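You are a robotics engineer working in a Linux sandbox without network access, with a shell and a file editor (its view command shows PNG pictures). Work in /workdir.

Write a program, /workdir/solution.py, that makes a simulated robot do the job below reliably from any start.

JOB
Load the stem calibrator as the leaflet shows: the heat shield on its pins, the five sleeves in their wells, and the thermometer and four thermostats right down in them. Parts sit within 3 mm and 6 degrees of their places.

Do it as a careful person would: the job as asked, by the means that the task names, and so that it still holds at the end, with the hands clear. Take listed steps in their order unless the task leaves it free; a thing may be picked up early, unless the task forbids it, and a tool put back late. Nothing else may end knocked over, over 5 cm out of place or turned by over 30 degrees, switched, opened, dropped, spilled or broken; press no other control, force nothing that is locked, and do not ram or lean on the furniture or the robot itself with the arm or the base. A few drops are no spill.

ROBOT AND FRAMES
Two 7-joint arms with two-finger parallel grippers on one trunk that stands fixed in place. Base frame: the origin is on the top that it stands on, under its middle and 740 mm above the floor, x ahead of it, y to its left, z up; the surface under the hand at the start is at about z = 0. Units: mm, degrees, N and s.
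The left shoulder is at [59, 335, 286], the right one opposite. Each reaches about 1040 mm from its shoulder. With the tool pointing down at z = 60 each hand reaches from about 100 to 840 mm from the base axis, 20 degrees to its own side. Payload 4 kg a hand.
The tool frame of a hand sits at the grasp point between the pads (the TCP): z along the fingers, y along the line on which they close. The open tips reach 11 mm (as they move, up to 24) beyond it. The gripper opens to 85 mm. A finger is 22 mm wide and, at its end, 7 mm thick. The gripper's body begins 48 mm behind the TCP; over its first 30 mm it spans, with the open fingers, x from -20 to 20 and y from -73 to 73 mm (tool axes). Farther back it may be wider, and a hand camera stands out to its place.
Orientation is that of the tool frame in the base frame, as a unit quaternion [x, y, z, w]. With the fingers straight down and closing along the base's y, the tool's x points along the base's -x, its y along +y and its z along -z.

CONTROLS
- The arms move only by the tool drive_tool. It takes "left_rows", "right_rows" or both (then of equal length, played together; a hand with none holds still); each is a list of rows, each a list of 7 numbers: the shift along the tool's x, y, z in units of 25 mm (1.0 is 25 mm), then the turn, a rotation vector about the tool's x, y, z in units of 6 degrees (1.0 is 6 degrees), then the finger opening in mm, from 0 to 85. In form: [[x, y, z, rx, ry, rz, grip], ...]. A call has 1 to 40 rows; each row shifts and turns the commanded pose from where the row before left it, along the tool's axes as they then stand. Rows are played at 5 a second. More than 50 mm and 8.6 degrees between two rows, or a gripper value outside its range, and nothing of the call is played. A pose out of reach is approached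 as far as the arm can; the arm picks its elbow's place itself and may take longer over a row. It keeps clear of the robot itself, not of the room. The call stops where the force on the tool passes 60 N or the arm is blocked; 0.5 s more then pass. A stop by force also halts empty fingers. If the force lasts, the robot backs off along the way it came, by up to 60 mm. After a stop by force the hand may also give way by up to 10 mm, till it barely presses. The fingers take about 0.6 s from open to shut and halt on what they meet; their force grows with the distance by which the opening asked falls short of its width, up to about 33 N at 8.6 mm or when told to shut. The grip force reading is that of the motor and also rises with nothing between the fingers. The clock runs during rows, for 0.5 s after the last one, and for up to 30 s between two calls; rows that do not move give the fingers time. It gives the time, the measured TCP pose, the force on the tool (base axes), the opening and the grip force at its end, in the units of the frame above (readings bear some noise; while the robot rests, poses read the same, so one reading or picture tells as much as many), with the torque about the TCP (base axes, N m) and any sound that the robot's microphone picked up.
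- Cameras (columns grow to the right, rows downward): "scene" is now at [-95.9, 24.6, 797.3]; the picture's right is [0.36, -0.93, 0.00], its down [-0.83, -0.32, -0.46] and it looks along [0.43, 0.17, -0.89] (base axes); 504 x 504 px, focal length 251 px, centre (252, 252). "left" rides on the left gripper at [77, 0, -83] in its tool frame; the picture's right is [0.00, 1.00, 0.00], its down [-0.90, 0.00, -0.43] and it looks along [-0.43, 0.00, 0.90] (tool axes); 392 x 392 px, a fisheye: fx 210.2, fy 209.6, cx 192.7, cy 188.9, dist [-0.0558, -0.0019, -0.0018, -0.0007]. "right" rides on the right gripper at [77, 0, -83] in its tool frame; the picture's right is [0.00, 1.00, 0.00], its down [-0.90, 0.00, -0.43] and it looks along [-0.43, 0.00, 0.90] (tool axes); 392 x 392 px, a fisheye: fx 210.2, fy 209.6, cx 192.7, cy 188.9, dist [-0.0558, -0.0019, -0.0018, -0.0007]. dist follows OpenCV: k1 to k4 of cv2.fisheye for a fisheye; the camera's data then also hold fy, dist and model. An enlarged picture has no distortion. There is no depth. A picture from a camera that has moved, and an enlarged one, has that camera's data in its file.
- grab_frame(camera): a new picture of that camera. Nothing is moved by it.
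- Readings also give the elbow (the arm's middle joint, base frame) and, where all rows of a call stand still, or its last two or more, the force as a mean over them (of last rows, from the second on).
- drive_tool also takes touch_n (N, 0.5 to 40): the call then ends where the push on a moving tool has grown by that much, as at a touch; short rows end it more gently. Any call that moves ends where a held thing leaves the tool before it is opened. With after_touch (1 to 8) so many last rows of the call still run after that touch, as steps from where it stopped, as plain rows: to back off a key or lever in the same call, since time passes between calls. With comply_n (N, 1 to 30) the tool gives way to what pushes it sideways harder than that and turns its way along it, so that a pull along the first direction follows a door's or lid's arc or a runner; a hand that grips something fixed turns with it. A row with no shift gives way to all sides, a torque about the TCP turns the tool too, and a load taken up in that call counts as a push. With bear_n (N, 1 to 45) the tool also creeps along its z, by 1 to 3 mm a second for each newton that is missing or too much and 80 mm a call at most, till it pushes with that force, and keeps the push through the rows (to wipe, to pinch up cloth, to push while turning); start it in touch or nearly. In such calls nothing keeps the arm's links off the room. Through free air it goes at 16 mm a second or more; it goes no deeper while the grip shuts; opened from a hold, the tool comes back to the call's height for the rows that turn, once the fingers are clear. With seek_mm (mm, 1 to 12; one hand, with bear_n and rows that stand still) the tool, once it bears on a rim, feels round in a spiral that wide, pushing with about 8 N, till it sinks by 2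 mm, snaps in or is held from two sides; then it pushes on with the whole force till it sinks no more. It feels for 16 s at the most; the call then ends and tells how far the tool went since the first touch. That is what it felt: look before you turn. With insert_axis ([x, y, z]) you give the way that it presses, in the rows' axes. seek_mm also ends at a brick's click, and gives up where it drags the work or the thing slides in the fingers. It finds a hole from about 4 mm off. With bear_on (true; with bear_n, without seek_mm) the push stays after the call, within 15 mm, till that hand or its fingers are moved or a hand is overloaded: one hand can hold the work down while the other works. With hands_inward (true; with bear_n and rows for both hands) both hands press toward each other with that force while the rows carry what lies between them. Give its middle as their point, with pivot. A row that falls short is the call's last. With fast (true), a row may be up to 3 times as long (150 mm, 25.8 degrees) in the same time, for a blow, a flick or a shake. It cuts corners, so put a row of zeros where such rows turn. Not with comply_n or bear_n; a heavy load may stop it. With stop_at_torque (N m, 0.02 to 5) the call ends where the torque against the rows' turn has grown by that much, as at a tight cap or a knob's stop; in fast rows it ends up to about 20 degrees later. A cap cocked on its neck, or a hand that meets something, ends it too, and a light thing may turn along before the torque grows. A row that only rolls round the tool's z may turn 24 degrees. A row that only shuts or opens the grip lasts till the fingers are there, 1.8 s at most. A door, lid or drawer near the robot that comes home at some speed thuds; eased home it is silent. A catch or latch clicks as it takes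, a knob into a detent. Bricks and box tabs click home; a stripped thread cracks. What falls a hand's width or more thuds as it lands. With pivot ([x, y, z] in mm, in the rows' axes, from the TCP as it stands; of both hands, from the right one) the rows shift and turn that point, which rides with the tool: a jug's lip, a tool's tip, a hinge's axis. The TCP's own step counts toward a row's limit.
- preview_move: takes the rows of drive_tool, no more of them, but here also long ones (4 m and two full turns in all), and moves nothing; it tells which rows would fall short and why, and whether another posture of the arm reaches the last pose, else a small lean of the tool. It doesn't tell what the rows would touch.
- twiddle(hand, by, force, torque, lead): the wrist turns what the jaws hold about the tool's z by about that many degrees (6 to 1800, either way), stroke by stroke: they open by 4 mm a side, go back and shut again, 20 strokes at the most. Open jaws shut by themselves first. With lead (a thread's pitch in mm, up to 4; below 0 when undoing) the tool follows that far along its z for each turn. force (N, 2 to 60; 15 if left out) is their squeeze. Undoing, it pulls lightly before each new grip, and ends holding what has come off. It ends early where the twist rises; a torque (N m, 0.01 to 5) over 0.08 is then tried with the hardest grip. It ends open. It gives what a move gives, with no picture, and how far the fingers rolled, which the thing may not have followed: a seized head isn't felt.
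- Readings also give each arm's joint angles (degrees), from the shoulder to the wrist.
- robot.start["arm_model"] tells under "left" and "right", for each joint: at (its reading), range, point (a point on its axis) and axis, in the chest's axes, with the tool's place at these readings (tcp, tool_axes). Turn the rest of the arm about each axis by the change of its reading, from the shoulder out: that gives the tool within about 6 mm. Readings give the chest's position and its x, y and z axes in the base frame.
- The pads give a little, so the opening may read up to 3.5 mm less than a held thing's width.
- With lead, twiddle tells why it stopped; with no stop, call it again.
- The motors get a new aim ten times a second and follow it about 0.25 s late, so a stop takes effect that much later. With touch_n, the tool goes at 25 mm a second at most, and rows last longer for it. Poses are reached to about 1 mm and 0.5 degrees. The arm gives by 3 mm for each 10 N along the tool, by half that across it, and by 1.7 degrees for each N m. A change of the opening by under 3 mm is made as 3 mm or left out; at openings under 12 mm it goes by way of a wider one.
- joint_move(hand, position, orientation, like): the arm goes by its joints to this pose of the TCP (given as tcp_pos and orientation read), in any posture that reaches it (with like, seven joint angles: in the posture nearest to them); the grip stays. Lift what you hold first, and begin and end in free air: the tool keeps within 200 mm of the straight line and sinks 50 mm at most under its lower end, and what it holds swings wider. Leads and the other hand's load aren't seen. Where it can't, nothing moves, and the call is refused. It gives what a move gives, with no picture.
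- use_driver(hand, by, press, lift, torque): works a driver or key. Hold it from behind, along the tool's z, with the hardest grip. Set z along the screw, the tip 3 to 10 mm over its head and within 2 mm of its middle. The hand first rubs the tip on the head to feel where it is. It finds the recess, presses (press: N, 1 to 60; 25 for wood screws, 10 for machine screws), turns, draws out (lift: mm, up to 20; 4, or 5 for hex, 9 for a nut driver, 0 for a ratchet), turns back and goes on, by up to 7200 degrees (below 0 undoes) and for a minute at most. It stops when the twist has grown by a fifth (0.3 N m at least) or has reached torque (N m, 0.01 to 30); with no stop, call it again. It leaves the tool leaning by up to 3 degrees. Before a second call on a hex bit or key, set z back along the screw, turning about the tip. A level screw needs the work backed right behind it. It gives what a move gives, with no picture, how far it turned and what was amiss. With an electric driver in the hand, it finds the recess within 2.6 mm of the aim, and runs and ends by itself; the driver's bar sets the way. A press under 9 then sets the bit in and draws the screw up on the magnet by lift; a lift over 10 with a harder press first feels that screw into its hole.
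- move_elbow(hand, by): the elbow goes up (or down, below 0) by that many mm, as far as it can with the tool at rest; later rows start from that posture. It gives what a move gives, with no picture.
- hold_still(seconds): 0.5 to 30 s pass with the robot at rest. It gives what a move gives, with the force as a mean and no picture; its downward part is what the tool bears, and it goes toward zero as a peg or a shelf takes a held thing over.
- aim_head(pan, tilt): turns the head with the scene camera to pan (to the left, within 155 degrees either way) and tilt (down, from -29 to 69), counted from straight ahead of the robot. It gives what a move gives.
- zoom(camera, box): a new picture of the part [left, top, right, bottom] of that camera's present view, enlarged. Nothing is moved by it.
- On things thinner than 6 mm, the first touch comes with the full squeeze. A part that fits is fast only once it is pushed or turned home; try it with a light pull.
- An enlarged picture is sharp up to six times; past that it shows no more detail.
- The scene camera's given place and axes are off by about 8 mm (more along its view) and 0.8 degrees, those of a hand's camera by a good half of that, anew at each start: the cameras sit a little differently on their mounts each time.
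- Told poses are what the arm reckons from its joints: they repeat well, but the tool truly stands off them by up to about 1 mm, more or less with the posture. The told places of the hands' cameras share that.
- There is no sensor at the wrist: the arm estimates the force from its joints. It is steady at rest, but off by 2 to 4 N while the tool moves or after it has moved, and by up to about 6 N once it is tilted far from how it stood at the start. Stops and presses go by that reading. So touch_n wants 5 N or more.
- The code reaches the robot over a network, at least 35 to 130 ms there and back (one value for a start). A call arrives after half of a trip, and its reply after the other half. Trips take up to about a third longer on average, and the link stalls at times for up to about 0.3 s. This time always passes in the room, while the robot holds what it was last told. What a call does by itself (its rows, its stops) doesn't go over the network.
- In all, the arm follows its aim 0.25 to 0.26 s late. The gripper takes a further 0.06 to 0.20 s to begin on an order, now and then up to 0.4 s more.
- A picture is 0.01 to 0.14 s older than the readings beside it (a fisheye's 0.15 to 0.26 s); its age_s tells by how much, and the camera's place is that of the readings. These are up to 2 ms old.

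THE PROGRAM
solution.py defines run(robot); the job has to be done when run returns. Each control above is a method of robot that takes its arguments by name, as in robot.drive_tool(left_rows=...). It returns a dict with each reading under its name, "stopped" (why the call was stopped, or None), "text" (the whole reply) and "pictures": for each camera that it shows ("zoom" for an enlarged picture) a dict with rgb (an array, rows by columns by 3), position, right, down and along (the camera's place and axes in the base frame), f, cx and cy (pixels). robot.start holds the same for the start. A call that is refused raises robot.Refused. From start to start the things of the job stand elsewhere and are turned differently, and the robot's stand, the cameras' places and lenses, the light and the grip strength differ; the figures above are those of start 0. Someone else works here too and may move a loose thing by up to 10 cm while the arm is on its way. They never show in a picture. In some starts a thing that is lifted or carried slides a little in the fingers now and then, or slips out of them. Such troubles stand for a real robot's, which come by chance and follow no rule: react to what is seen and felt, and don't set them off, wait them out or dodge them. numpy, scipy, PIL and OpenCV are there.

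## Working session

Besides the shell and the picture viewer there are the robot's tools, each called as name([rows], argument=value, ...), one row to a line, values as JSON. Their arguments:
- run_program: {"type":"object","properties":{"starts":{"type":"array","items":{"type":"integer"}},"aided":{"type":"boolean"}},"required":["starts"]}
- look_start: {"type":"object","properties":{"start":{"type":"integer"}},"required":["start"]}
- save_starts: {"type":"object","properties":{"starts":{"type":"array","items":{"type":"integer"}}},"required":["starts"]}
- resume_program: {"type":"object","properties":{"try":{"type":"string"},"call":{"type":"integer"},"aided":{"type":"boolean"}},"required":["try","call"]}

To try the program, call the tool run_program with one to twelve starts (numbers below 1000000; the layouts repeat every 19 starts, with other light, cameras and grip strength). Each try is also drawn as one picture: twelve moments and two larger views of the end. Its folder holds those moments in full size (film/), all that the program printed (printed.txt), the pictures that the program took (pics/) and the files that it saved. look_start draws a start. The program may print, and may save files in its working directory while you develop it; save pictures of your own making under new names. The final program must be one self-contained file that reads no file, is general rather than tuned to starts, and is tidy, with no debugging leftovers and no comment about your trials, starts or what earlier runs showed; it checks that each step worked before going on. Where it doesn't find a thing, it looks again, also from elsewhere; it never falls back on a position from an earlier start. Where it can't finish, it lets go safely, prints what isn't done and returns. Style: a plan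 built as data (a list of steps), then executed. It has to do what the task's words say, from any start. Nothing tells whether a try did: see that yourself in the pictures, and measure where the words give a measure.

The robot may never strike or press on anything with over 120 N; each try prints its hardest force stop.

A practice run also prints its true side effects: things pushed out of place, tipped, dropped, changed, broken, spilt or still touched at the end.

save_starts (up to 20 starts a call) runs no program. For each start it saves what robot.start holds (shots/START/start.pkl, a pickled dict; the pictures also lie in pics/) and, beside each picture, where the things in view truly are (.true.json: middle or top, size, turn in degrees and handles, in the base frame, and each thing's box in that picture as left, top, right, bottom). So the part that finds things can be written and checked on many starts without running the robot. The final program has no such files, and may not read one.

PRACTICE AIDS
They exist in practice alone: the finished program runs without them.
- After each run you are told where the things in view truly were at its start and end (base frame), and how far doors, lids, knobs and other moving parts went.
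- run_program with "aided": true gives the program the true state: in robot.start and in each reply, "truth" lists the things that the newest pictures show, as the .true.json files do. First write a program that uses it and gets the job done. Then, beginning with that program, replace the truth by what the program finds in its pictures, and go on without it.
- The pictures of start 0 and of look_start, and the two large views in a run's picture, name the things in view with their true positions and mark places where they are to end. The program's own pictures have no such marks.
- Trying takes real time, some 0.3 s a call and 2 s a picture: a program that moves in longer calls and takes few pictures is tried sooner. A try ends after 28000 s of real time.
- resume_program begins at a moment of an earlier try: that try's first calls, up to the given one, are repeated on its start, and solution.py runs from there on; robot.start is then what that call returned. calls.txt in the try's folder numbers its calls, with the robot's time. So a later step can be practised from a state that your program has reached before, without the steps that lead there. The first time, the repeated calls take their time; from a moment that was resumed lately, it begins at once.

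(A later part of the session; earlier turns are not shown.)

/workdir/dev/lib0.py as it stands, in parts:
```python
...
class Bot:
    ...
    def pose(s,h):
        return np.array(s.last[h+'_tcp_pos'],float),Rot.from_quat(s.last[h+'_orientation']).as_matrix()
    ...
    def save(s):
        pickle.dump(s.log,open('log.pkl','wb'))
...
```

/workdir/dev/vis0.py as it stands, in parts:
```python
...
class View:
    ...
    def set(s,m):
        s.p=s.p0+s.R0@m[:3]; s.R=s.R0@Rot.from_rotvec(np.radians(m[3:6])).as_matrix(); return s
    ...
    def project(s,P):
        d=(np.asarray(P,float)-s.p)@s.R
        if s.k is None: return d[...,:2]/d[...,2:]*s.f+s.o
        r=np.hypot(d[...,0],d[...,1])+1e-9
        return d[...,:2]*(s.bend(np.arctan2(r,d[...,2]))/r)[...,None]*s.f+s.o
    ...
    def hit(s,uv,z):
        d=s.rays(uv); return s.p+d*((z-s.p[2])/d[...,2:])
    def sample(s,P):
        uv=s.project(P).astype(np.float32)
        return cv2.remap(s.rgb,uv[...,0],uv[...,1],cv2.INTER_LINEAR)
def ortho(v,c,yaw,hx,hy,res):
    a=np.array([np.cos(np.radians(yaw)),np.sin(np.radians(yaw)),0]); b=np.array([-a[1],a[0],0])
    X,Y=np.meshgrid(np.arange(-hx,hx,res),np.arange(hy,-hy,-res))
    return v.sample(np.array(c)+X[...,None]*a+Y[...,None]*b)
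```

View /workdir/tmp/a.png

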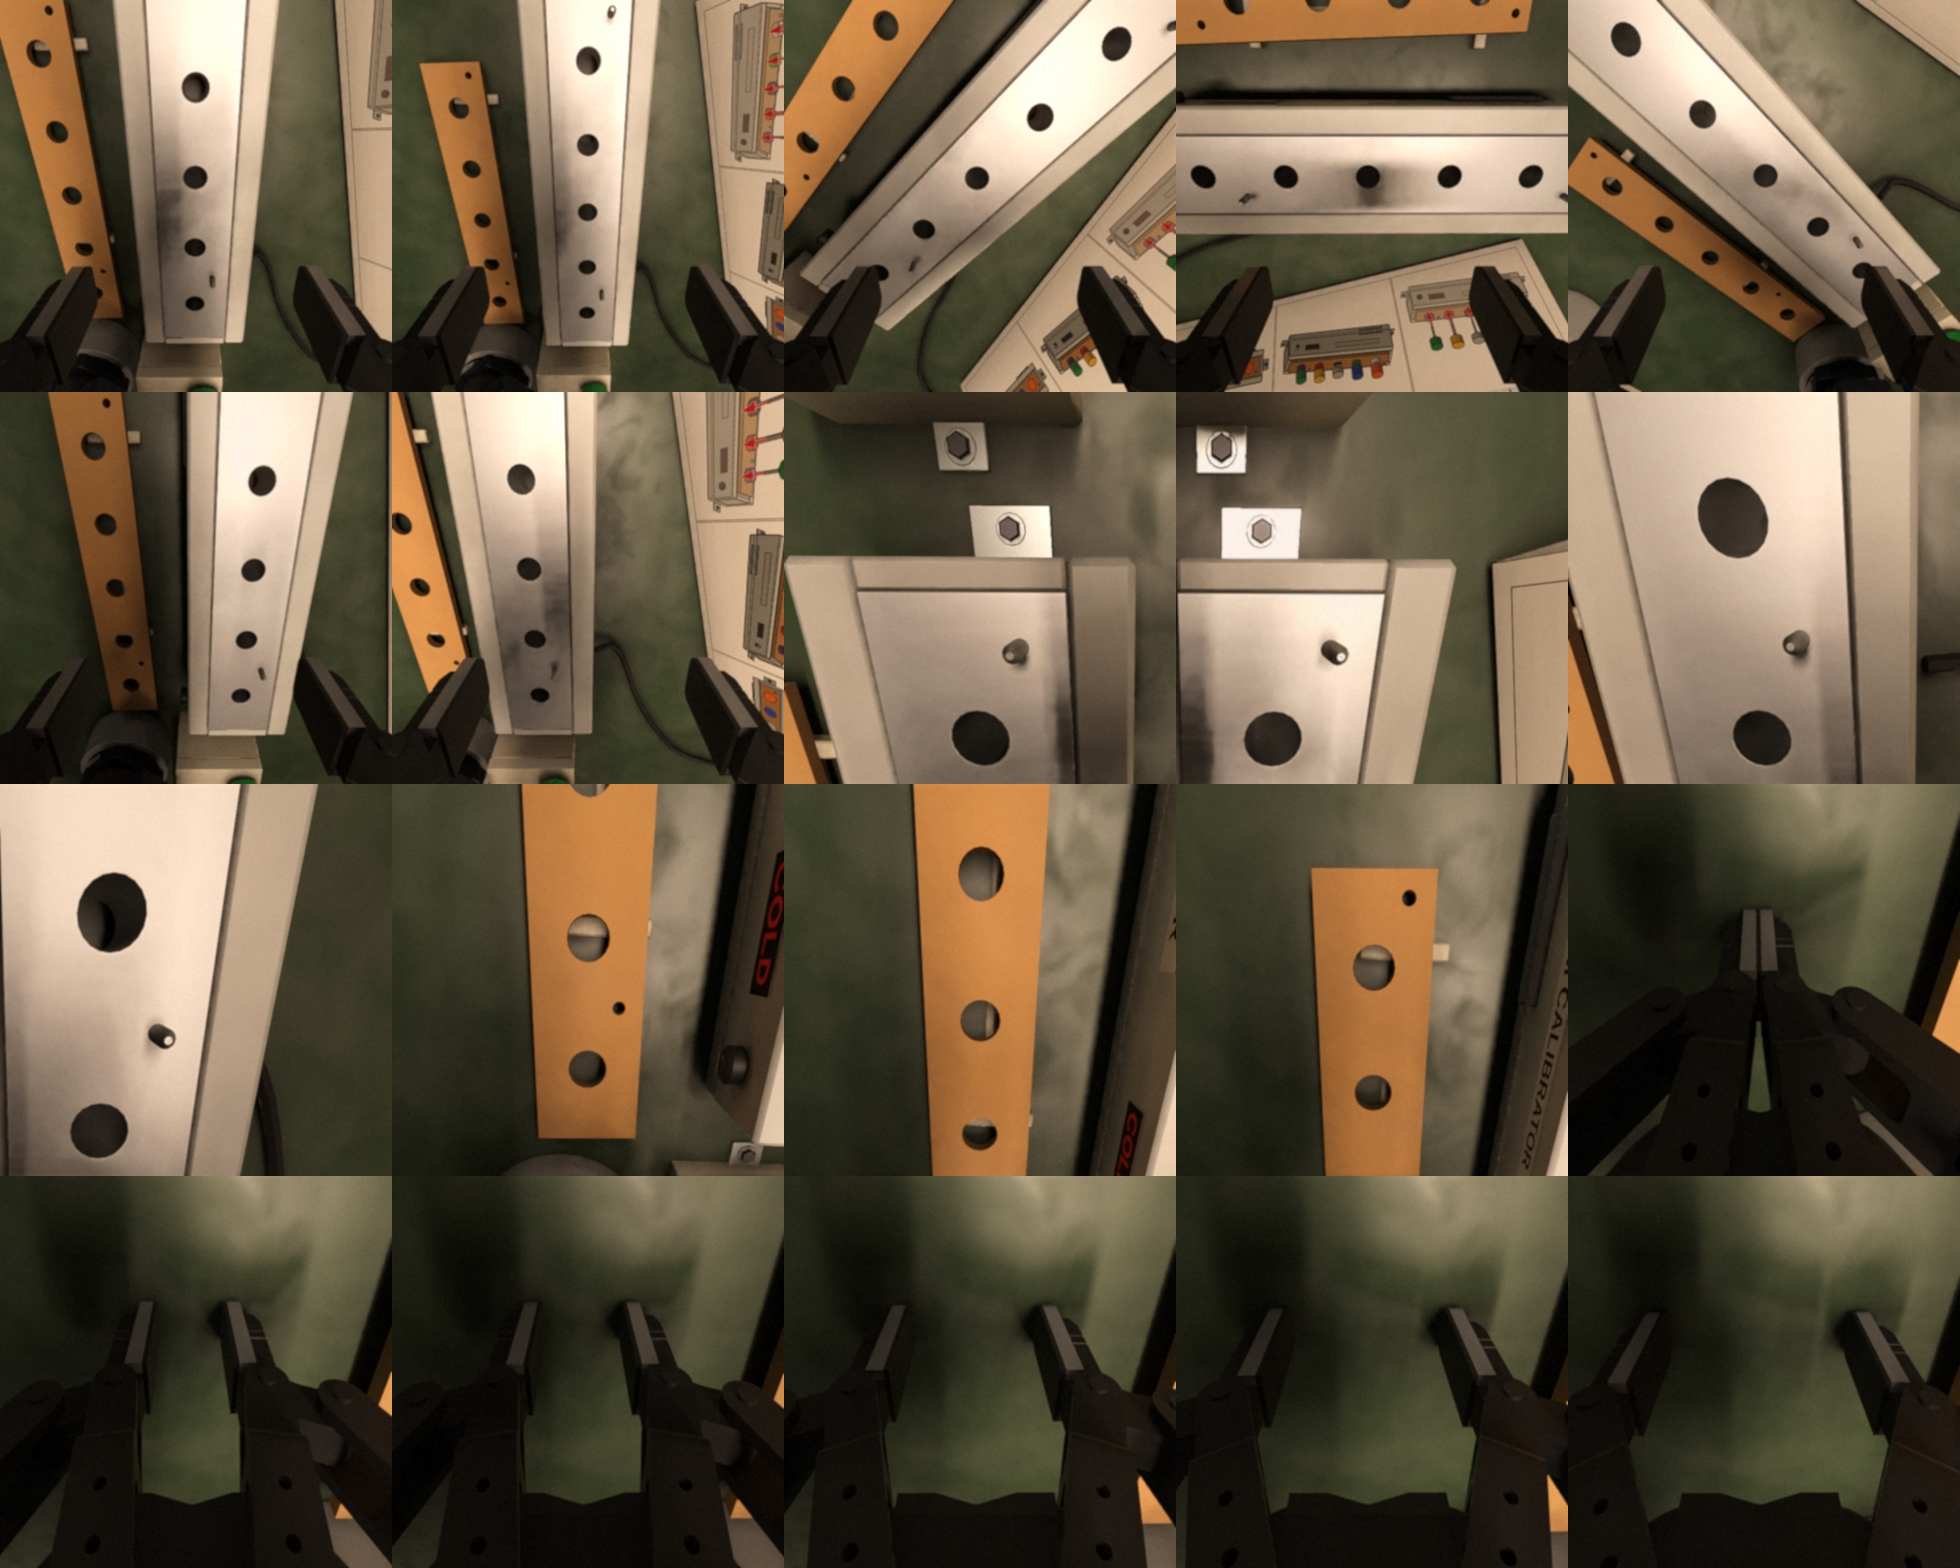

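```bash
cd /workdir; cat > dev/m1.py <<'E'
import sys; sys.path.insert(0,'dev')
from vis0 import *
np.set_printoptions(suppress=True,precision=3,linewidth=200)
L=pickle.load(open('runs/009_start1/log.pkl','rb'))
ang=np.linspace(0,2*np.pi,48,endpoint=False); N=np.c_[np.cos(ang),np.sin(ang),0*ang]
def trace(v,P,n,reach,sign=1,step=0.1):
    s=np.arange(-reach,reach+1e-6,step); pr=v.sample(P[:,None]+n[:,None]*s[None,:,None]).mean(-1)
    d=gaussian_filter1d(pr,3,axis=1,order=1)*sign; i=np.clip(d.argmax(1),1,len(s)-2); k=np.arange(len(P))
    a,b,c=d[k,i-1],d[k,i],d[k,i+1]; off=s[i]+step*0.5*(a-c)/np.minimum(a-2*b+c,-1e-9)
    return v.project(P+n*off[:,None])
def wells(x): return np.array([[x[6]+k*x[10]*np.cos(np.radians(x[9])),x[7]+k*x[10]*np.sin(np.radians(x[9])),x[8]] for k in range(-2,3)])
def calib(tag,shift,free=False):
    V=[View(e['pic'],shift=shift) for e in L if e['tag']==tag]
    x=np.array([0,0,0,0,0,0,262.3,92.5,72,45,56,8.5,8.5])
    for reach in (7,4,2,1.5):
        obs=[]
        for i,v in enumerate(V):
            v.set(x[:6])
            for k,w in enumerate(wells(x)):
                uv=v.project(w+N*12)
                if uv.min()<3 or uv.max()>388: continue
                if v.sample((w+N*12)[None]).mean(-1).min()<45: continue
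                obs.append((i,k,trace(v,w+N*x[11],N,reach)))
        def res(x,raw=False):
            out=[]; W=wells(x)
            for v in V: v.set(x[:6])
            for i,k,uv in obs:
                h=V[i].hit(uv,x[8])-W[k]; out.append(np.linalg.norm(h,axis=1)-x[11])
                if raw: print(i,k,(out[-1]@N[:,:2])/24,out[-1].mean().round(3))
            return np.concatenate(out+[x[:3]/40,x[3:6]/4,[0 if free else (x[10]-56)*100,0 if free else (x[8]-72)*1]])
        r=least_squares(res,x,loss='soft_l1',f_scale=0.2); x=r.x
    print(tag,shift,x,len(obs),np.median(abs(r.fun)))
    return x,res
for sh in (0,0.5): calib('cal',sh)
calib('calz',0); calib('calz',0.5,True)
x,res=calib('calz',0.5); res(x,True)
C=[x[6],x[7],x[8]]; a=np.array([1,1,0])/2**.5
ims=[]
for e,u in zip([e for e in L if e['tag']=='pin'],(140,140,-84,-84)):
    v=View(e['pic'],x[:6]); row=[]
    for dz in (0,12,14,16):
        im=ortho(v,C+a*u+np.array([1,-1,0])/2**.5*14+[0,0,dz],x[9],15,15,0.1).clip(0,255).astype(np.uint8)
        for t in range(0,300,50): im[t,::4]=(0,0,255); im[::4,t]=(0,0,255)
        row.append(im)
    ims.append(np.hstack(row))
cv2.imwrite('tmp/a.png',np.vstack(ims)[...,::-1])
ims=[]
for e in [e for e in L if e['tag']=='sh']:
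    v=View(e['pic'],x[:6]); im=ortho(v,[158,147,18],47,160,35,0.2).clip(0,255).astype(np.uint8)
    for t in range(0,1600,50): im[::4,t]=(0,0,255)
    for t in range(25,350,50): im[t,::4]=(0,0,255)
    ims.append(im)
v=View([e for e in L if e['tag']=='calz'][3]['pic'],x[:6]); ims.append(ortho(v,C,45,160,55,0.2).clip(0,255).astype(np.uint8))
cv2.imwrite('tmp/b.png',np.vstack(ims)[...,::-1])
np.save('tmp/mount9.npy',x)
E
python3 dev/m1.py
```

```text
cal 0 [ -0.803   1.44   -2.832  -0.177   0.505  -0.078 260.729  91.276  72.024  45.034  56.      7.83    8.5  ] 33 0.196780792775892
cal 0.5 [ -0.832   1.363  -2.857  -0.055   0.37   -0.096 260.728  91.282  72.022  45.042  56.      7.829   8.5  ] 33 0.1988476628531064
calz 0 [ -1.004   1.169  -2.564  -0.131   0.476  -0.172 260.769  91.228  72.028  45.147  56.      8.078   8.5  ] 30 0.13571562795532266
calz 0.5 [ -1.113  12.254 -26.223  -0.066   0.416  -0.148 260.705  91.168  98.061  45.13   56.077   8.088   8.5  ] 30 0.1242768420160103
calz 0.5 [ -1.157   1.054  -2.478  -0.066   0.422  -0.157 260.776  91.21   72.023  45.142  56.001   8.08    8.5  ] 30 0.1320194583765666
0 0 [ 0.008 -0.301] -0.253
0 1 [ 0.033 -0.138] -0.118
0 2 [-0.011 -0.09 ] 0.071
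0 3 [-0.068 -0.035] 0.181
1 0 [-0.053  0.165] -0.407
1 1 [-0.055  0.063] -0.187
1 2 [-0.057  0.094] -0.067
1 3 [-0.126  0.146] 0.053
1 4 [-0.1    0.142] 0.163
2 1 [-0.045  0.113] -0.053
2 2 [-0.088  0.104] 0.033
2 3 [-0.075  0.019] 0.087
2 4 [-0.161 -0.062] 0.132
3 0 [-0.014  0.073] -0.063
3 1 [0.039 0.049] -0.002
3 2 [ 0.117 -0.006] 0.035
3 3 [0.147 0.063] -0.005
3 4 [0.234 0.108] -0.031
4 1 [0.362 0.013] -0.083
4 2 [ 0.265 -0.019] 0.064
4 3 [ 0.208 -0.127] 0.129
4 4 [ 0.121 -0.184] 0.13
5 0 [-0.11   0.081] -0.249
5 1 [-0.108  0.012] -0.065
5 2 [-0.028  0.095] 0.046
5 3 [-0.005  0.069] 0.157
6 0 [-0.003 -0.167] -0.297
6 1 [-0.063 -0.107] -0.055
6 2 [-0.083 -0.142] 0.045
6 3 [-0.223 -0.225] 0.163
```

View /workdir/tmp/a.png

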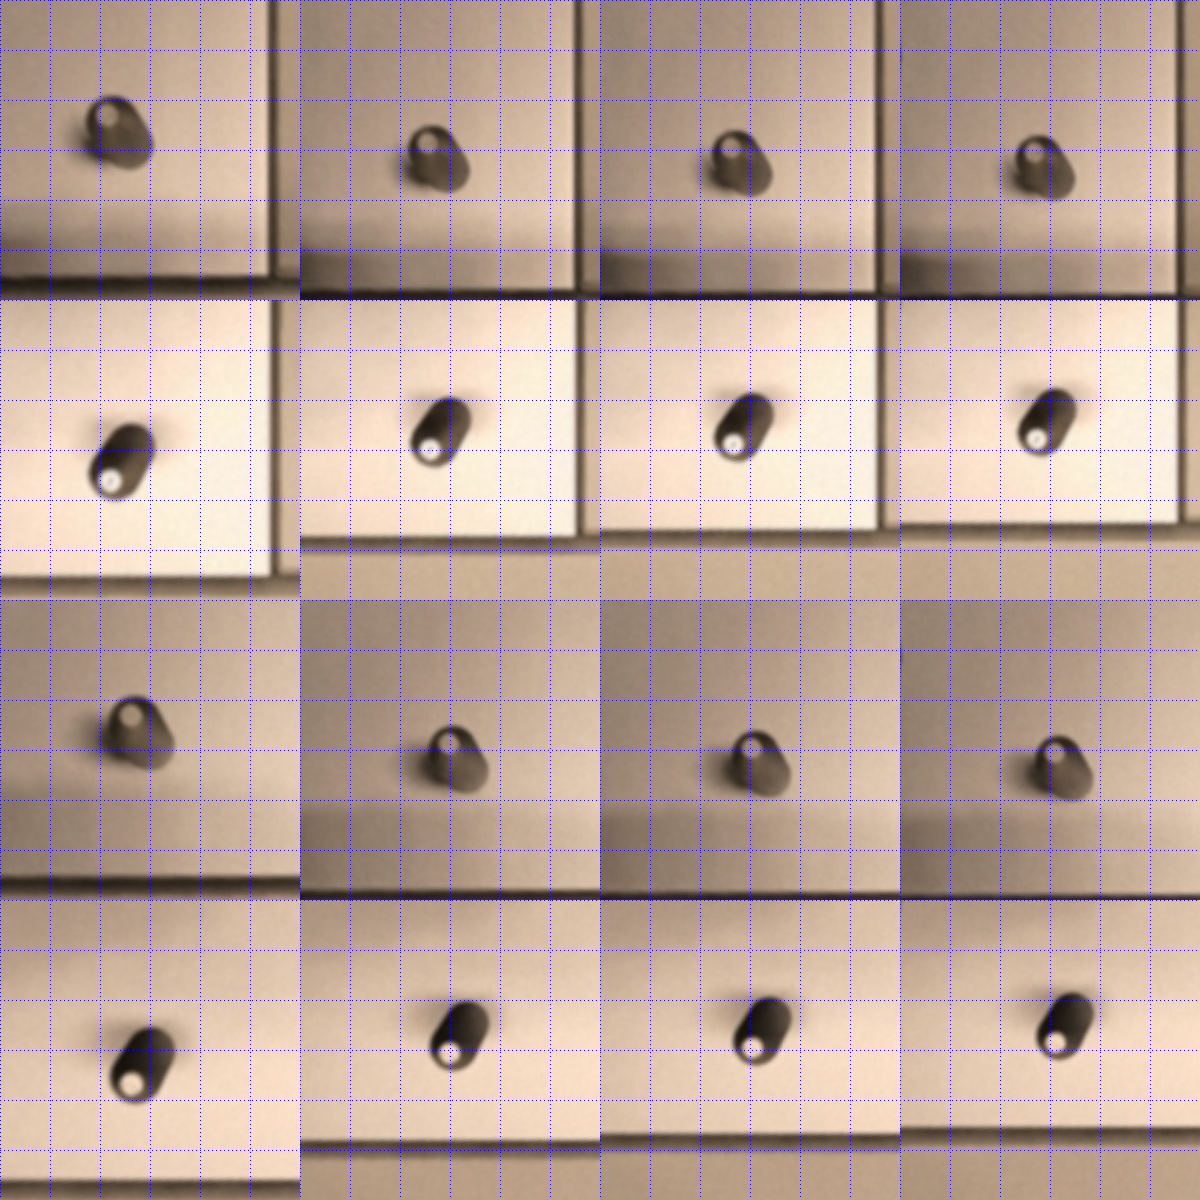

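View /workdir/tmp/b.png

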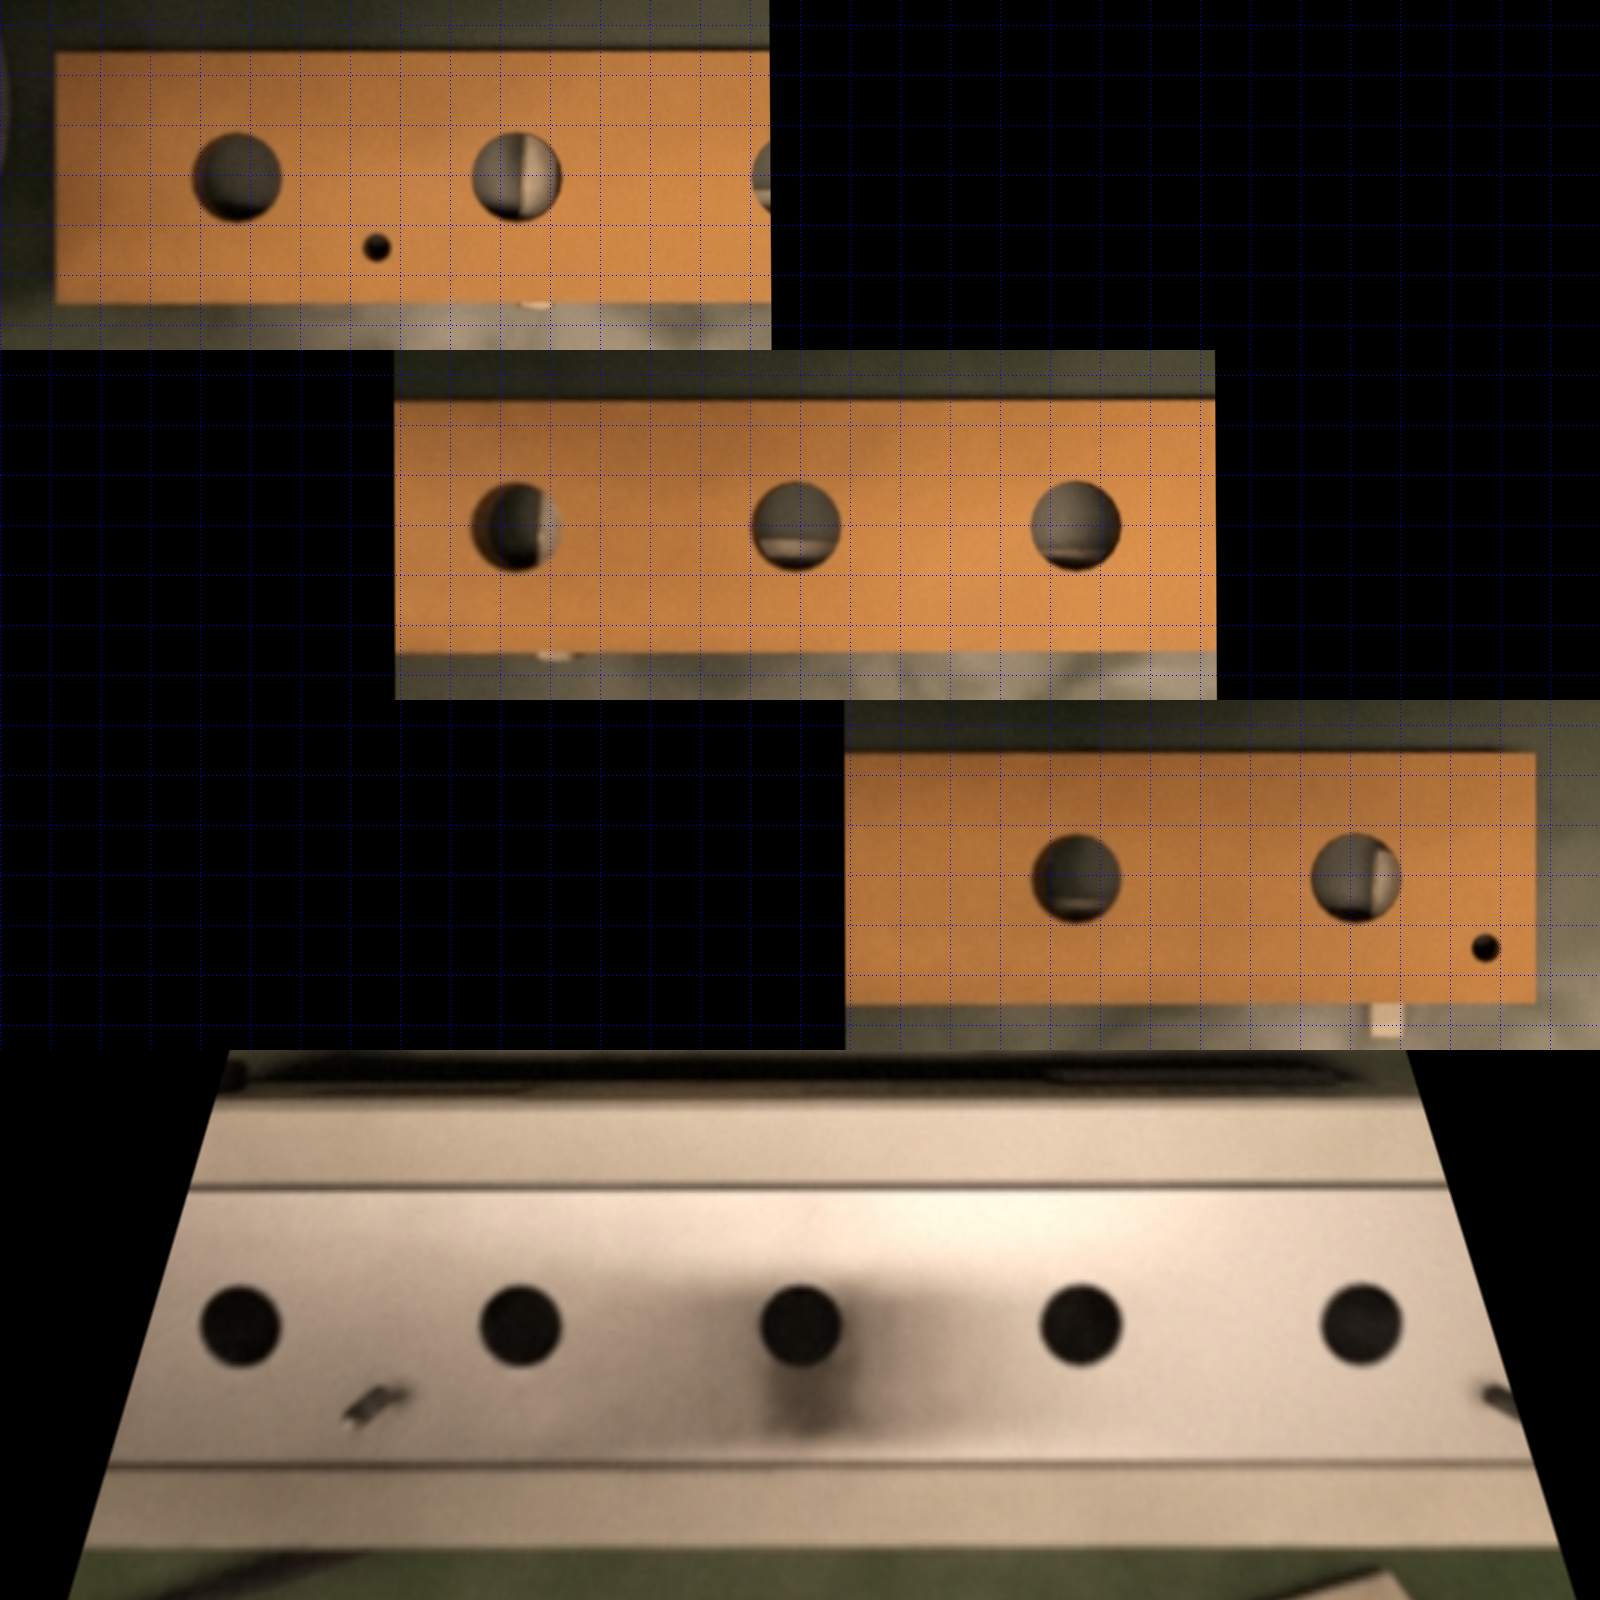

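```bash
mkdir -p /workdir/src; cd /workdir; cat > src/b_geom.py <<'E'

# ---------------------------------------------------------------- geometry

UP = np.array([0.0, 0.0, 1.0])


def unit(v):
    return v / np.maximum(np.linalg.norm(v, axis=-1, keepdims=True), 1e-12)


def turn(degrees):
    """Rotation matrix of a rotation vector that is given in degrees."""
    return Rotation.from_rotvec(np.radians(degrees)).as_matrix()


def angle_between(a, b):
    return np.degrees(np.arccos(np.clip(unit(a) @ unit(b), -1, 1)))


def level(v):
    return unit(np.array([v[0], v[1], 0.0]))


def at_height(p, z):
    return np.array([p[0], p[1], z], float)


def axes(x, z):
    """Right-handed axes with exactly this z and about this x."""
    z = unit(z)
    y = unit(np.cross(z, x))
    return np.column_stack([np.cross(y, z), y, z])


class Pose:
    """A place p and axes R."""

    def __init__(self, p, R):
        self.p, self.R = np.array(p, float), np.array(R, float)

    def __matmul__(self, other):
        return Pose(self.point(other.p), self.R @ other.R)

    def point(self, local):
        return self.p + np.asarray(local, float) @ self.R.T

    def local(self, point):
        return (np.asarray(point, float) - self.p) @ self.R

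    def inverse(self):
        return Pose(-self.p @ self.R, self.R.T)

    def shifted(self, by):
        return Pose(self.p + by, self.R)

    def at_height(self, z):
        return Pose(at_height(self.p, z), self.R)

    def nudged(self, x):
        """Shifted by x[:3] (mm) and turned by x[3:6] (degrees), in its own axes."""
        return self @ Pose(x[:3], turn(x[3:6]))

    def turn_to(self, other):
        return np.degrees(Rotation.from_matrix(self.R.T @ other.R).as_rotvec())


def circle(centre, radius, count=36, start=0.0, stop=360.0):
    """Points and tangents of a circle (or arc) that lies across the z axis."""
    a = np.radians(start + (stop - start) * (np.arange(count) + 0.5) / count)
    out = np.column_stack([np.cos(a), np.sin(a), 0 * a])
    return np.asarray(centre, float) + radius * out, np.cross(UP, out)


def segment(a, b, count):
    """Points and tangents of a straight edge."""
    a, b = np.array(a, float), np.array(b, float)
    t = (np.arange(count)[:, None] + 0.5) / count
    return a + t * (b - a), np.tile(unit(b - a), (count, 1))


def join(curves):
    return tuple(np.vstack(column) for column in zip(*curves))

E
cat > src/c_view.py <<'E'

# ---------------------------------------------------------------- pictures

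class View:
    """A picture with its camera; mount corrects the camera's told pose."""

    def __init__(self, picture, mount):
        self.rgb = np.asarray(picture["rgb"], np.float32)
        self.told = Pose(picture["position"], np.column_stack(
            [picture["right"], picture["down"], picture["along"]]))
        self.pose = self.told.nudged(mount)
        self.focal = np.array([picture["f"], picture.get("fy", picture["f"])])
        self.centre = np.array([picture["cx"], picture["cy"]]) - 0.5
        self.dist = picture["dist"] if picture.get("model") == "fisheye" else None

    def pixels(self, local):
        """Where points, given in the camera's axes, lie in the picture."""
        x, depth = local[..., :2], local[..., 2:]
        if self.dist is None:
            return x / np.maximum(depth, 1e-3) * self.focal + self.centre
        r = np.linalg.norm(x, axis=-1, keepdims=True) + 1e-9
        t = np.minimum(np.arctan2(r, depth), 1.45)
        t = t * (1 + sum(k * t ** (2 * i + 2) for i, k in enumerate(self.dist)))
        return x / r * t * self.focal + self.centre

    def inside(self, local):
        uv = self.pixels(local)
        return (uv.min(-1) > 1) & (uv.max(-1) < len(self.rgb) - 2)

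    def sample(self, local):
        uv = self.pixels(local).astype(np.float32)
        return cv2.remap(self.rgb, uv[..., 0], uv[..., 1], cv2.INTER_LINEAR,
                         borderMode=cv2.BORDER_REPLICATE)

    def colours(self, points):
        return self.sample(self.pose.local(points)[None])[0]

    def pixel_size(self, local):
        return np.median(np.linalg.norm(local, axis=-1)) / self.focal[0]

    def box(self, points):
        """The square of this picture that holds the points, for a zoom."""
        size = len(self.rgb)
        uv = np.clip(self.pixels(self.pose.local(points)), 0, size)
        low, high = uv.min(0), uv.max(0)
        side = int(np.clip((high - low).max(), size / 6 + 1, 0.75 * size))
        corner = np.clip((low + high - side) / 2, 0, size - side).astype(int)
        return [int(v) for v in (*corner, *(corner + side))]


class Map:
    """A view redrawn as seen from straight above, true to scale at one height."""

    def __init__(self, view, centre, half, step):
        ticks = np.arange(-half, half + step / 2, step)
        x, y = np.meshgrid(ticks, ticks)
        self.points = np.dstack([x, y, 0 * x]) + centre
        local = view.pose.local(self.points)
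        self.step, self.origin = step, self.points[0, 0]
        self.rgb, self.seen = view.sample(local), view.inside(local)

    def ring(self, inner, outer):
        """Kernel that averages over a ring, with the bearing of each of its cells."""
        n = int(np.ceil(outer / self.step)) + 1
        y, x = np.mgrid[-n:n + 1, -n:n + 1] * self.step
        r = np.hypot(x, y)
        cover = np.clip(np.minimum(r - inner, outer - r) / self.step + 0.5, 0, 1)
        return (cover / cover.sum()).astype(np.float32), np.arctan2(y, x).astype(np.float32)

    def ring_mean(self, image, inner, outer):
        return cv2.filter2D(image, -1, self.ring(inner, outer)[0])

    def roundness(self, radius):
        """For each cell, how well the edges round it follow a circle of this radius (0 to 1)."""
        image = cv2.GaussianBlur(np.log(self.rgb + 12), (0, 0), 0.8)
        gy, gx = np.gradient(image, self.step, axis=(0, 1))
        a, b = (gx * gx - gy * gy).sum(-1), (2 * gx * gy).sum(-1)
        scale = np.hypot(a, b) + 0.04 ** 2
        ring, bearing = self.ring(radius - 0.8, radius + 0.8)
        return (cv2.filter2D(a / scale, -1, ring * np.cos(2 * bearing))
                + cv2.filter2D(b / scale, -1, ring * np.sin(2 * bearing))) * self.seen

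    def peaks(self, score, apart, count):
        """The highest peaks of a score as (point, height), best first."""
        n = 2 * int(apart / self.step) + 1
        rows, columns = np.nonzero((score >= cv2.dilate(score, np.ones((n, n), np.uint8))) & (score > 0))
        order = np.argsort(-score[rows, columns])[:count]
        return [(self.points[rows[i], columns[i]], float(score[rows[i], columns[i]])) for i in order]

    def values(self, image, points):
        cells = np.rint((points - self.origin)[..., :2] / self.step).astype(int)
        cells = np.clip(cells, 0, len(image) - 1)
        return image[cells[..., 1], cells[..., 0]]


def light(rgb):
    return (rgb / 255) ** 2.2


def edge_slopes(view, points, tangents, reach):
    """Colour profiles across a curve: offsets, directions, colours and their slopes."""
    step = 0.5 * view.pixel_size(points)
    count = int(reach / step) + 6
    offsets = np.arange(-count, count + 1) * step
    across = unit(np.cross(points, tangents))
    line = points[:, None] + across[:, None] * offsets[None, :, None]
    return offsets, across, view.sample(line), view.inside(line).all(1)


def find_edges(view, points, tangents, reach, feature):
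    """Offsets (mm) to the best edge across each point of a curve, and a weight for each.

    With a feature, the edge is where it falls towards the outside of the curve;
    without one, any change of colour counts.
    """
    offsets, across, colours, seen = edge_slopes(view, points, tangents, reach)

    def slope(values):
        if feature is None:
            return np.linalg.norm(gaussian_filter1d(values, 2, axis=1, order=1), axis=-1)
        return -gaussian_filter1d(feature(values), 2, axis=1, order=1)

    rough, fine = slope(np.log(colours + 20)), slope(light(colours))
    best = (rough * np.exp(-0.5 * (offsets / reach) ** 2) * (np.abs(offsets) <= reach)).argmax(1)
    close = np.abs(np.arange(len(offsets)) - best[:, None]) <= 5
    share = np.maximum(fine, 0) ** 2 * close + 1e-15 * close
    strength = np.maximum(rough[np.arange(len(best)), best], 0)
    weight = seen * strength ** 2 / (strength ** 2 + 0.012 ** 2)
    return (share @ offsets) / share.sum(1), across, weight


def fit_edges(views, model, spread, reaches, feature=None):
    """Fit the parameters x of a model to the edges in the views.

    model(x, view) gives points and tangents in the camera's axes; x starts at zero
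    and is expected within spread. Returns x, and for each view how far each point
    lies off its edge (mm; infinite where none is seen).
    """
    spread = np.asarray(spread, float)
    x = np.zeros(len(spread))
    for reach in reaches:
        planes, weights = [], []
        for view in views:
            points, tangents = model(x, view)
            offset, across, weight = find_edges(view, points, tangents, reach, feature)
            planes.append(unit(np.cross(points + across * offset[:, None], tangents)))
            weights.append(weight)
        planes, weights = np.vstack(planes), np.concatenate(weights)

        def misses(x):
            return (np.vstack([model(x, view)[0] for view in views]) * planes).sum(1)

        miss = misses(x)
        slopes = np.column_stack([(misses(x + 1e-3 * e) - miss) / 1e-3 for e in np.eye(len(x))])
        change = np.zeros(len(x))
        for scale in np.geomspace(reach, max(reach / 8, 0.15), 8):
            w = weights / (1 + ((miss + slopes @ change) / scale) ** 2) ** 2 / 0.5 ** 2
            change = -np.linalg.solve(slopes.T * w @ slopes + np.diag(spread ** -2),
                                      slopes.T @ (w * miss) + x * spread ** -2)
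        x = x + change
    return x, np.where(weights > 0.4, np.abs(misses(x)), np.inf).reshape(len(views), -1)


def seen_from(camera, pose, curve):
    """A curve that is fixed to a pose, in the axes of a camera."""
    relative = camera.inverse() @ pose
    return relative.point(curve[0]), curve[1] @ relative.R.T

E
cat > src/a_imports.py <<'E'
import cv2
import numpy as np
from scipy.ndimage import gaussian_filter1d
from scipy.optimize import linear_sum_assignment
from scipy.spatial.transform import Rotation
E
cat > dev/t1.py <<'E'
import pickle,time
exec(open('src/a_imports.py').read()+open('src/b_geom.py').read()+open('src/c_view.py').read())
np.set_printoptions(suppress=True,precision=3,linewidth=200)
L=pickle.load(open('runs/009_start1/log.pkl','rb'))
def dark(c): return -c.mean(-1)
for tag in('cal','calz'):
    V=[View(e['pic'],np.zeros(6)) for e in L if e['tag']==tag]
    cal=Pose([262.3,92.5,72],turn([0,0,45]))
    def model(x,v):
        return seen_from(v.told.nudged(x[:6]),cal.nudged(x[6:12]),join([circle([u,0,0],8.5+x[12]) for u in range(-112,113,56)]))
    t=time.time()
    x,miss=fit_edges(V,model,[5,5,5,.5,.5,.5,10,10,.1,.01,.01,2,.5],(7,4,2,1.2,1.2),dark)
    print(tag,x,cal.nudged(x[6:12]).p,np.median(miss[np.isfinite(miss)]),(miss<0.5).mean(1),time.time()-t)
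m=x[:6]
V=[View(e['pic'],m) for e in L if e['tag']=='sh']
sh=Pose([158,147,18],turn([0,0,47]))
def warm(c): return c[...,0]-0.5*c[...,2]
def rev(c): return c[0],-c[1]
def model(x,v):
    l,w=148+x[8],25+x[9]
    cs=[rev(circle([u,0,0],9.2+x[6])) for u in range(-112,113,56)]+[rev(circle([138+x[10],-14+x[11],0],3.2+x[7],16)),rev(circle([-84+x[12],-14+x[13],0],3.2+x[7],16))]
    cs+=[segment([-l,-w,0],[l,-w,0],50),segment([l,-w,0],[l,w,0],12),segment([l,w,0],[-l,w,0],50),segment([-l,w,0],[-l,-w,0],12)]
    return seen_from(v.pose,sh.nudged(x),join(cs))
x,miss=fit_edges(V,model,[5,5,5,10,5,5]+[1]*8,(4,2,1.2,1.2),warm); print(x,np.median(miss[np.isfinite(miss)]),(miss<0.5).mean(1))
E
python3 dev/t1.py
```

```text
cal [-1.01   1.37  -2.685 -0.047  0.436 -0.149 -1.934  0.197 -0.001 -0.    -0.     0.115 -0.087] [260.793  91.271  71.999] 0.11116303792260851 [0.994 0.994 0.917 0.972 0.928 1.    0.889] 0.17281317710876465
calz [-1.179  1.469 -2.544  0.023  0.444 -0.172 -2.012  0.107 -0.001 -0.    -0.     0.16  -0.032] [260.801  91.153  71.999] 0.0819972269086513 [0.8   1.    0.928 1.    0.933 0.8   0.8  ] 0.1648697853088379
[-0.818 -0.532  0.315  0.413  0.032 -0.04  -0.079 -0.289 -0.172 -0.076 -0.132  0.027  0.117 -0.014] 0.0970593828027464 [0.455 0.476 0.435]
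```

```bash
cd /workdir; cat > dev/t2.py <<'E'
import pickle,time
exec(open('src/a_imports.py').read()+open('src/b_geom.py').read()+open('src/c_view.py').read())
np.set_printoptions(suppress=True,precision=3,linewidth=200)
L=pickle.load(open('runs/006_start1/log.pkl','rb'))
def dark(c): return -c.mean(-1)
V=[View(e['pic'],np.zeros(6)) for e in L if e['box'] is None][:7]
cal=Pose([262.3,92.5,72],turn([0,0,45]))
def model(x,v):
    return seen_from(v.told.nudged(x[:6]),cal.nudged(x[6:12]),join([circle([u,0,0],8.5+x[12]) for u in range(-112,113,56)]))
x,miss=fit_edges(V,model,[5,5,5,.5,.5,.5,10,10,.1,.01,.01,2,.5],(9,7,4,2,1.2,1.2),dark)
print(x,cal.nudged(x[6:12]).p,np.median(miss[np.isfinite(miss)]),(miss<0.5).mean(1))
m=x[:6]; np.save('tmp/mountL1.npy',m)
L=pickle.load(open('runs/008_start1/log.pkl','rb'))
def draw(v,curves,k=2):
    im=cv2.resize(v.rgb.astype(np.uint8),None,fx=k,fy=k,interpolation=cv2.INTER_CUBIC)
    for P in curves:
        for u in v.pixels(v.pose.local(P)): cv2.circle(im,tuple(int(a) for a in ((u+.5)*k-.5)*16),16,(0,255,255),-1,cv2.LINE_AA,4)
    return im
Z=[e for e in L if e['cam']=='left' and e['box'] is not None]
for i,e in enumerate(Z): print(i,e['tag'],e['box'],e['last']['left_tcp_pos'])
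ims=[]
for i,c,R,rs,hs in((0,[466,284,77],13,(6,4),(12,)),(3,[110,-73,104],16,(13,1.3),(20,)),(6,[30,-152,96],16,(13.5,1.3),(12,))):
    v=View(Z[i]['pic'],m); P=Pose(c,np.eye(3))
    def model(x,v): return seen_from(v.pose,P.shifted([x[0],x[1],0]),join([circle([0,0,0],R+x[2]),circle([0,0,0],rs[0]+x[3]),circle([0,0,-hs[0]+x[4]],R+x[2],24,0,90)]))
    x,miss=fit_edges([v],model,[3,3,.5,.5,2],(2,1,.6,.6)); print(x,(miss<.3).mean())
    ims.append(draw(v,[v.pose.point(model(x,v)[0])]))
    if i==0: 
        v=View(Z[2]['pic'],m); ims.append(draw(v,[circle(np.array(c)+[x[0],x[1],-12],8.5)[0]]))
cv2.imwrite('tmp/a.png',np.vstack([np.hstack(ims[:2]),np.hstack(ims[2:])])[...,::-1])
L5=pickle.load(open('runs/005_start1/log.pkl','rb'))
Vs=[View(e['pic'],m) for e in L if e['cam']=='left' and e['box'] is None]
Vs=[Vs[3],Vs[6],Vs[4]]+[View(L5[7]['pic'],m)]
rows=[]
for z in (20,120,150):
    row=[]
    for v in Vs:
        M=Map(v,np.array([0,0,z]),120,0.5); im=(255*(M.rgb/255)**0.6).astype(np.uint8)
        for t in range(40,480,100): im[t,::4]=(255,0,0); im[::4,t]=(255,0,0)
        row.append(im[::-1])
    rows.append(np.hstack(row))
cv2.imwrite('tmp/b.png',np.vstack(rows)[...,::-1])
E
python3 dev/t2.py
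```

```text
[ 1.017  3.348  6.84  -0.071 -0.357  0.013  0.139  0.297  0.033 -0.    -0.    -0.394 -0.07 ] [262.188  92.809  72.033] 0.12157793454702137 [0.983 0.972 1.    1.    1.    0.967 1.   ]
0  [160, 154, 226, 220] [465.9, 284.0, 159.1]
1 red well sleeve [120, 130, 270, 280] [465.7, 284.6, 169.7]
2 red well sleeve [160, 150, 226, 216] [465.7, 284.6, 169.7]
3  [159, 149, 225, 215] [110.2, -73.4, 198.0]
4 green stem thermostat [120, 130, 270, 280] [329.9, 250.5, 218.9]
5 green stem thermostat [160, 150, 226, 216] [329.9, 250.5, 218.9]
6  [159, 148, 225, 214] [29.3, -153.0, 196.9]
7 reference thermometer [120, 130, 270, 280] [330.2, 249.6, 218.5]
8 reference thermometer [160, 150, 226, 216] [330.2, 249.6, 218.5]
[ 0.685  0.706 -0.081  0.472 -0.709] 0.875
[ 0.248  0.173  0.073  0.048 -1.924] 0.9895833333333334
[ 0.89   0.111  0.094 -0.456 -1.644] 0.7604166666666666
```

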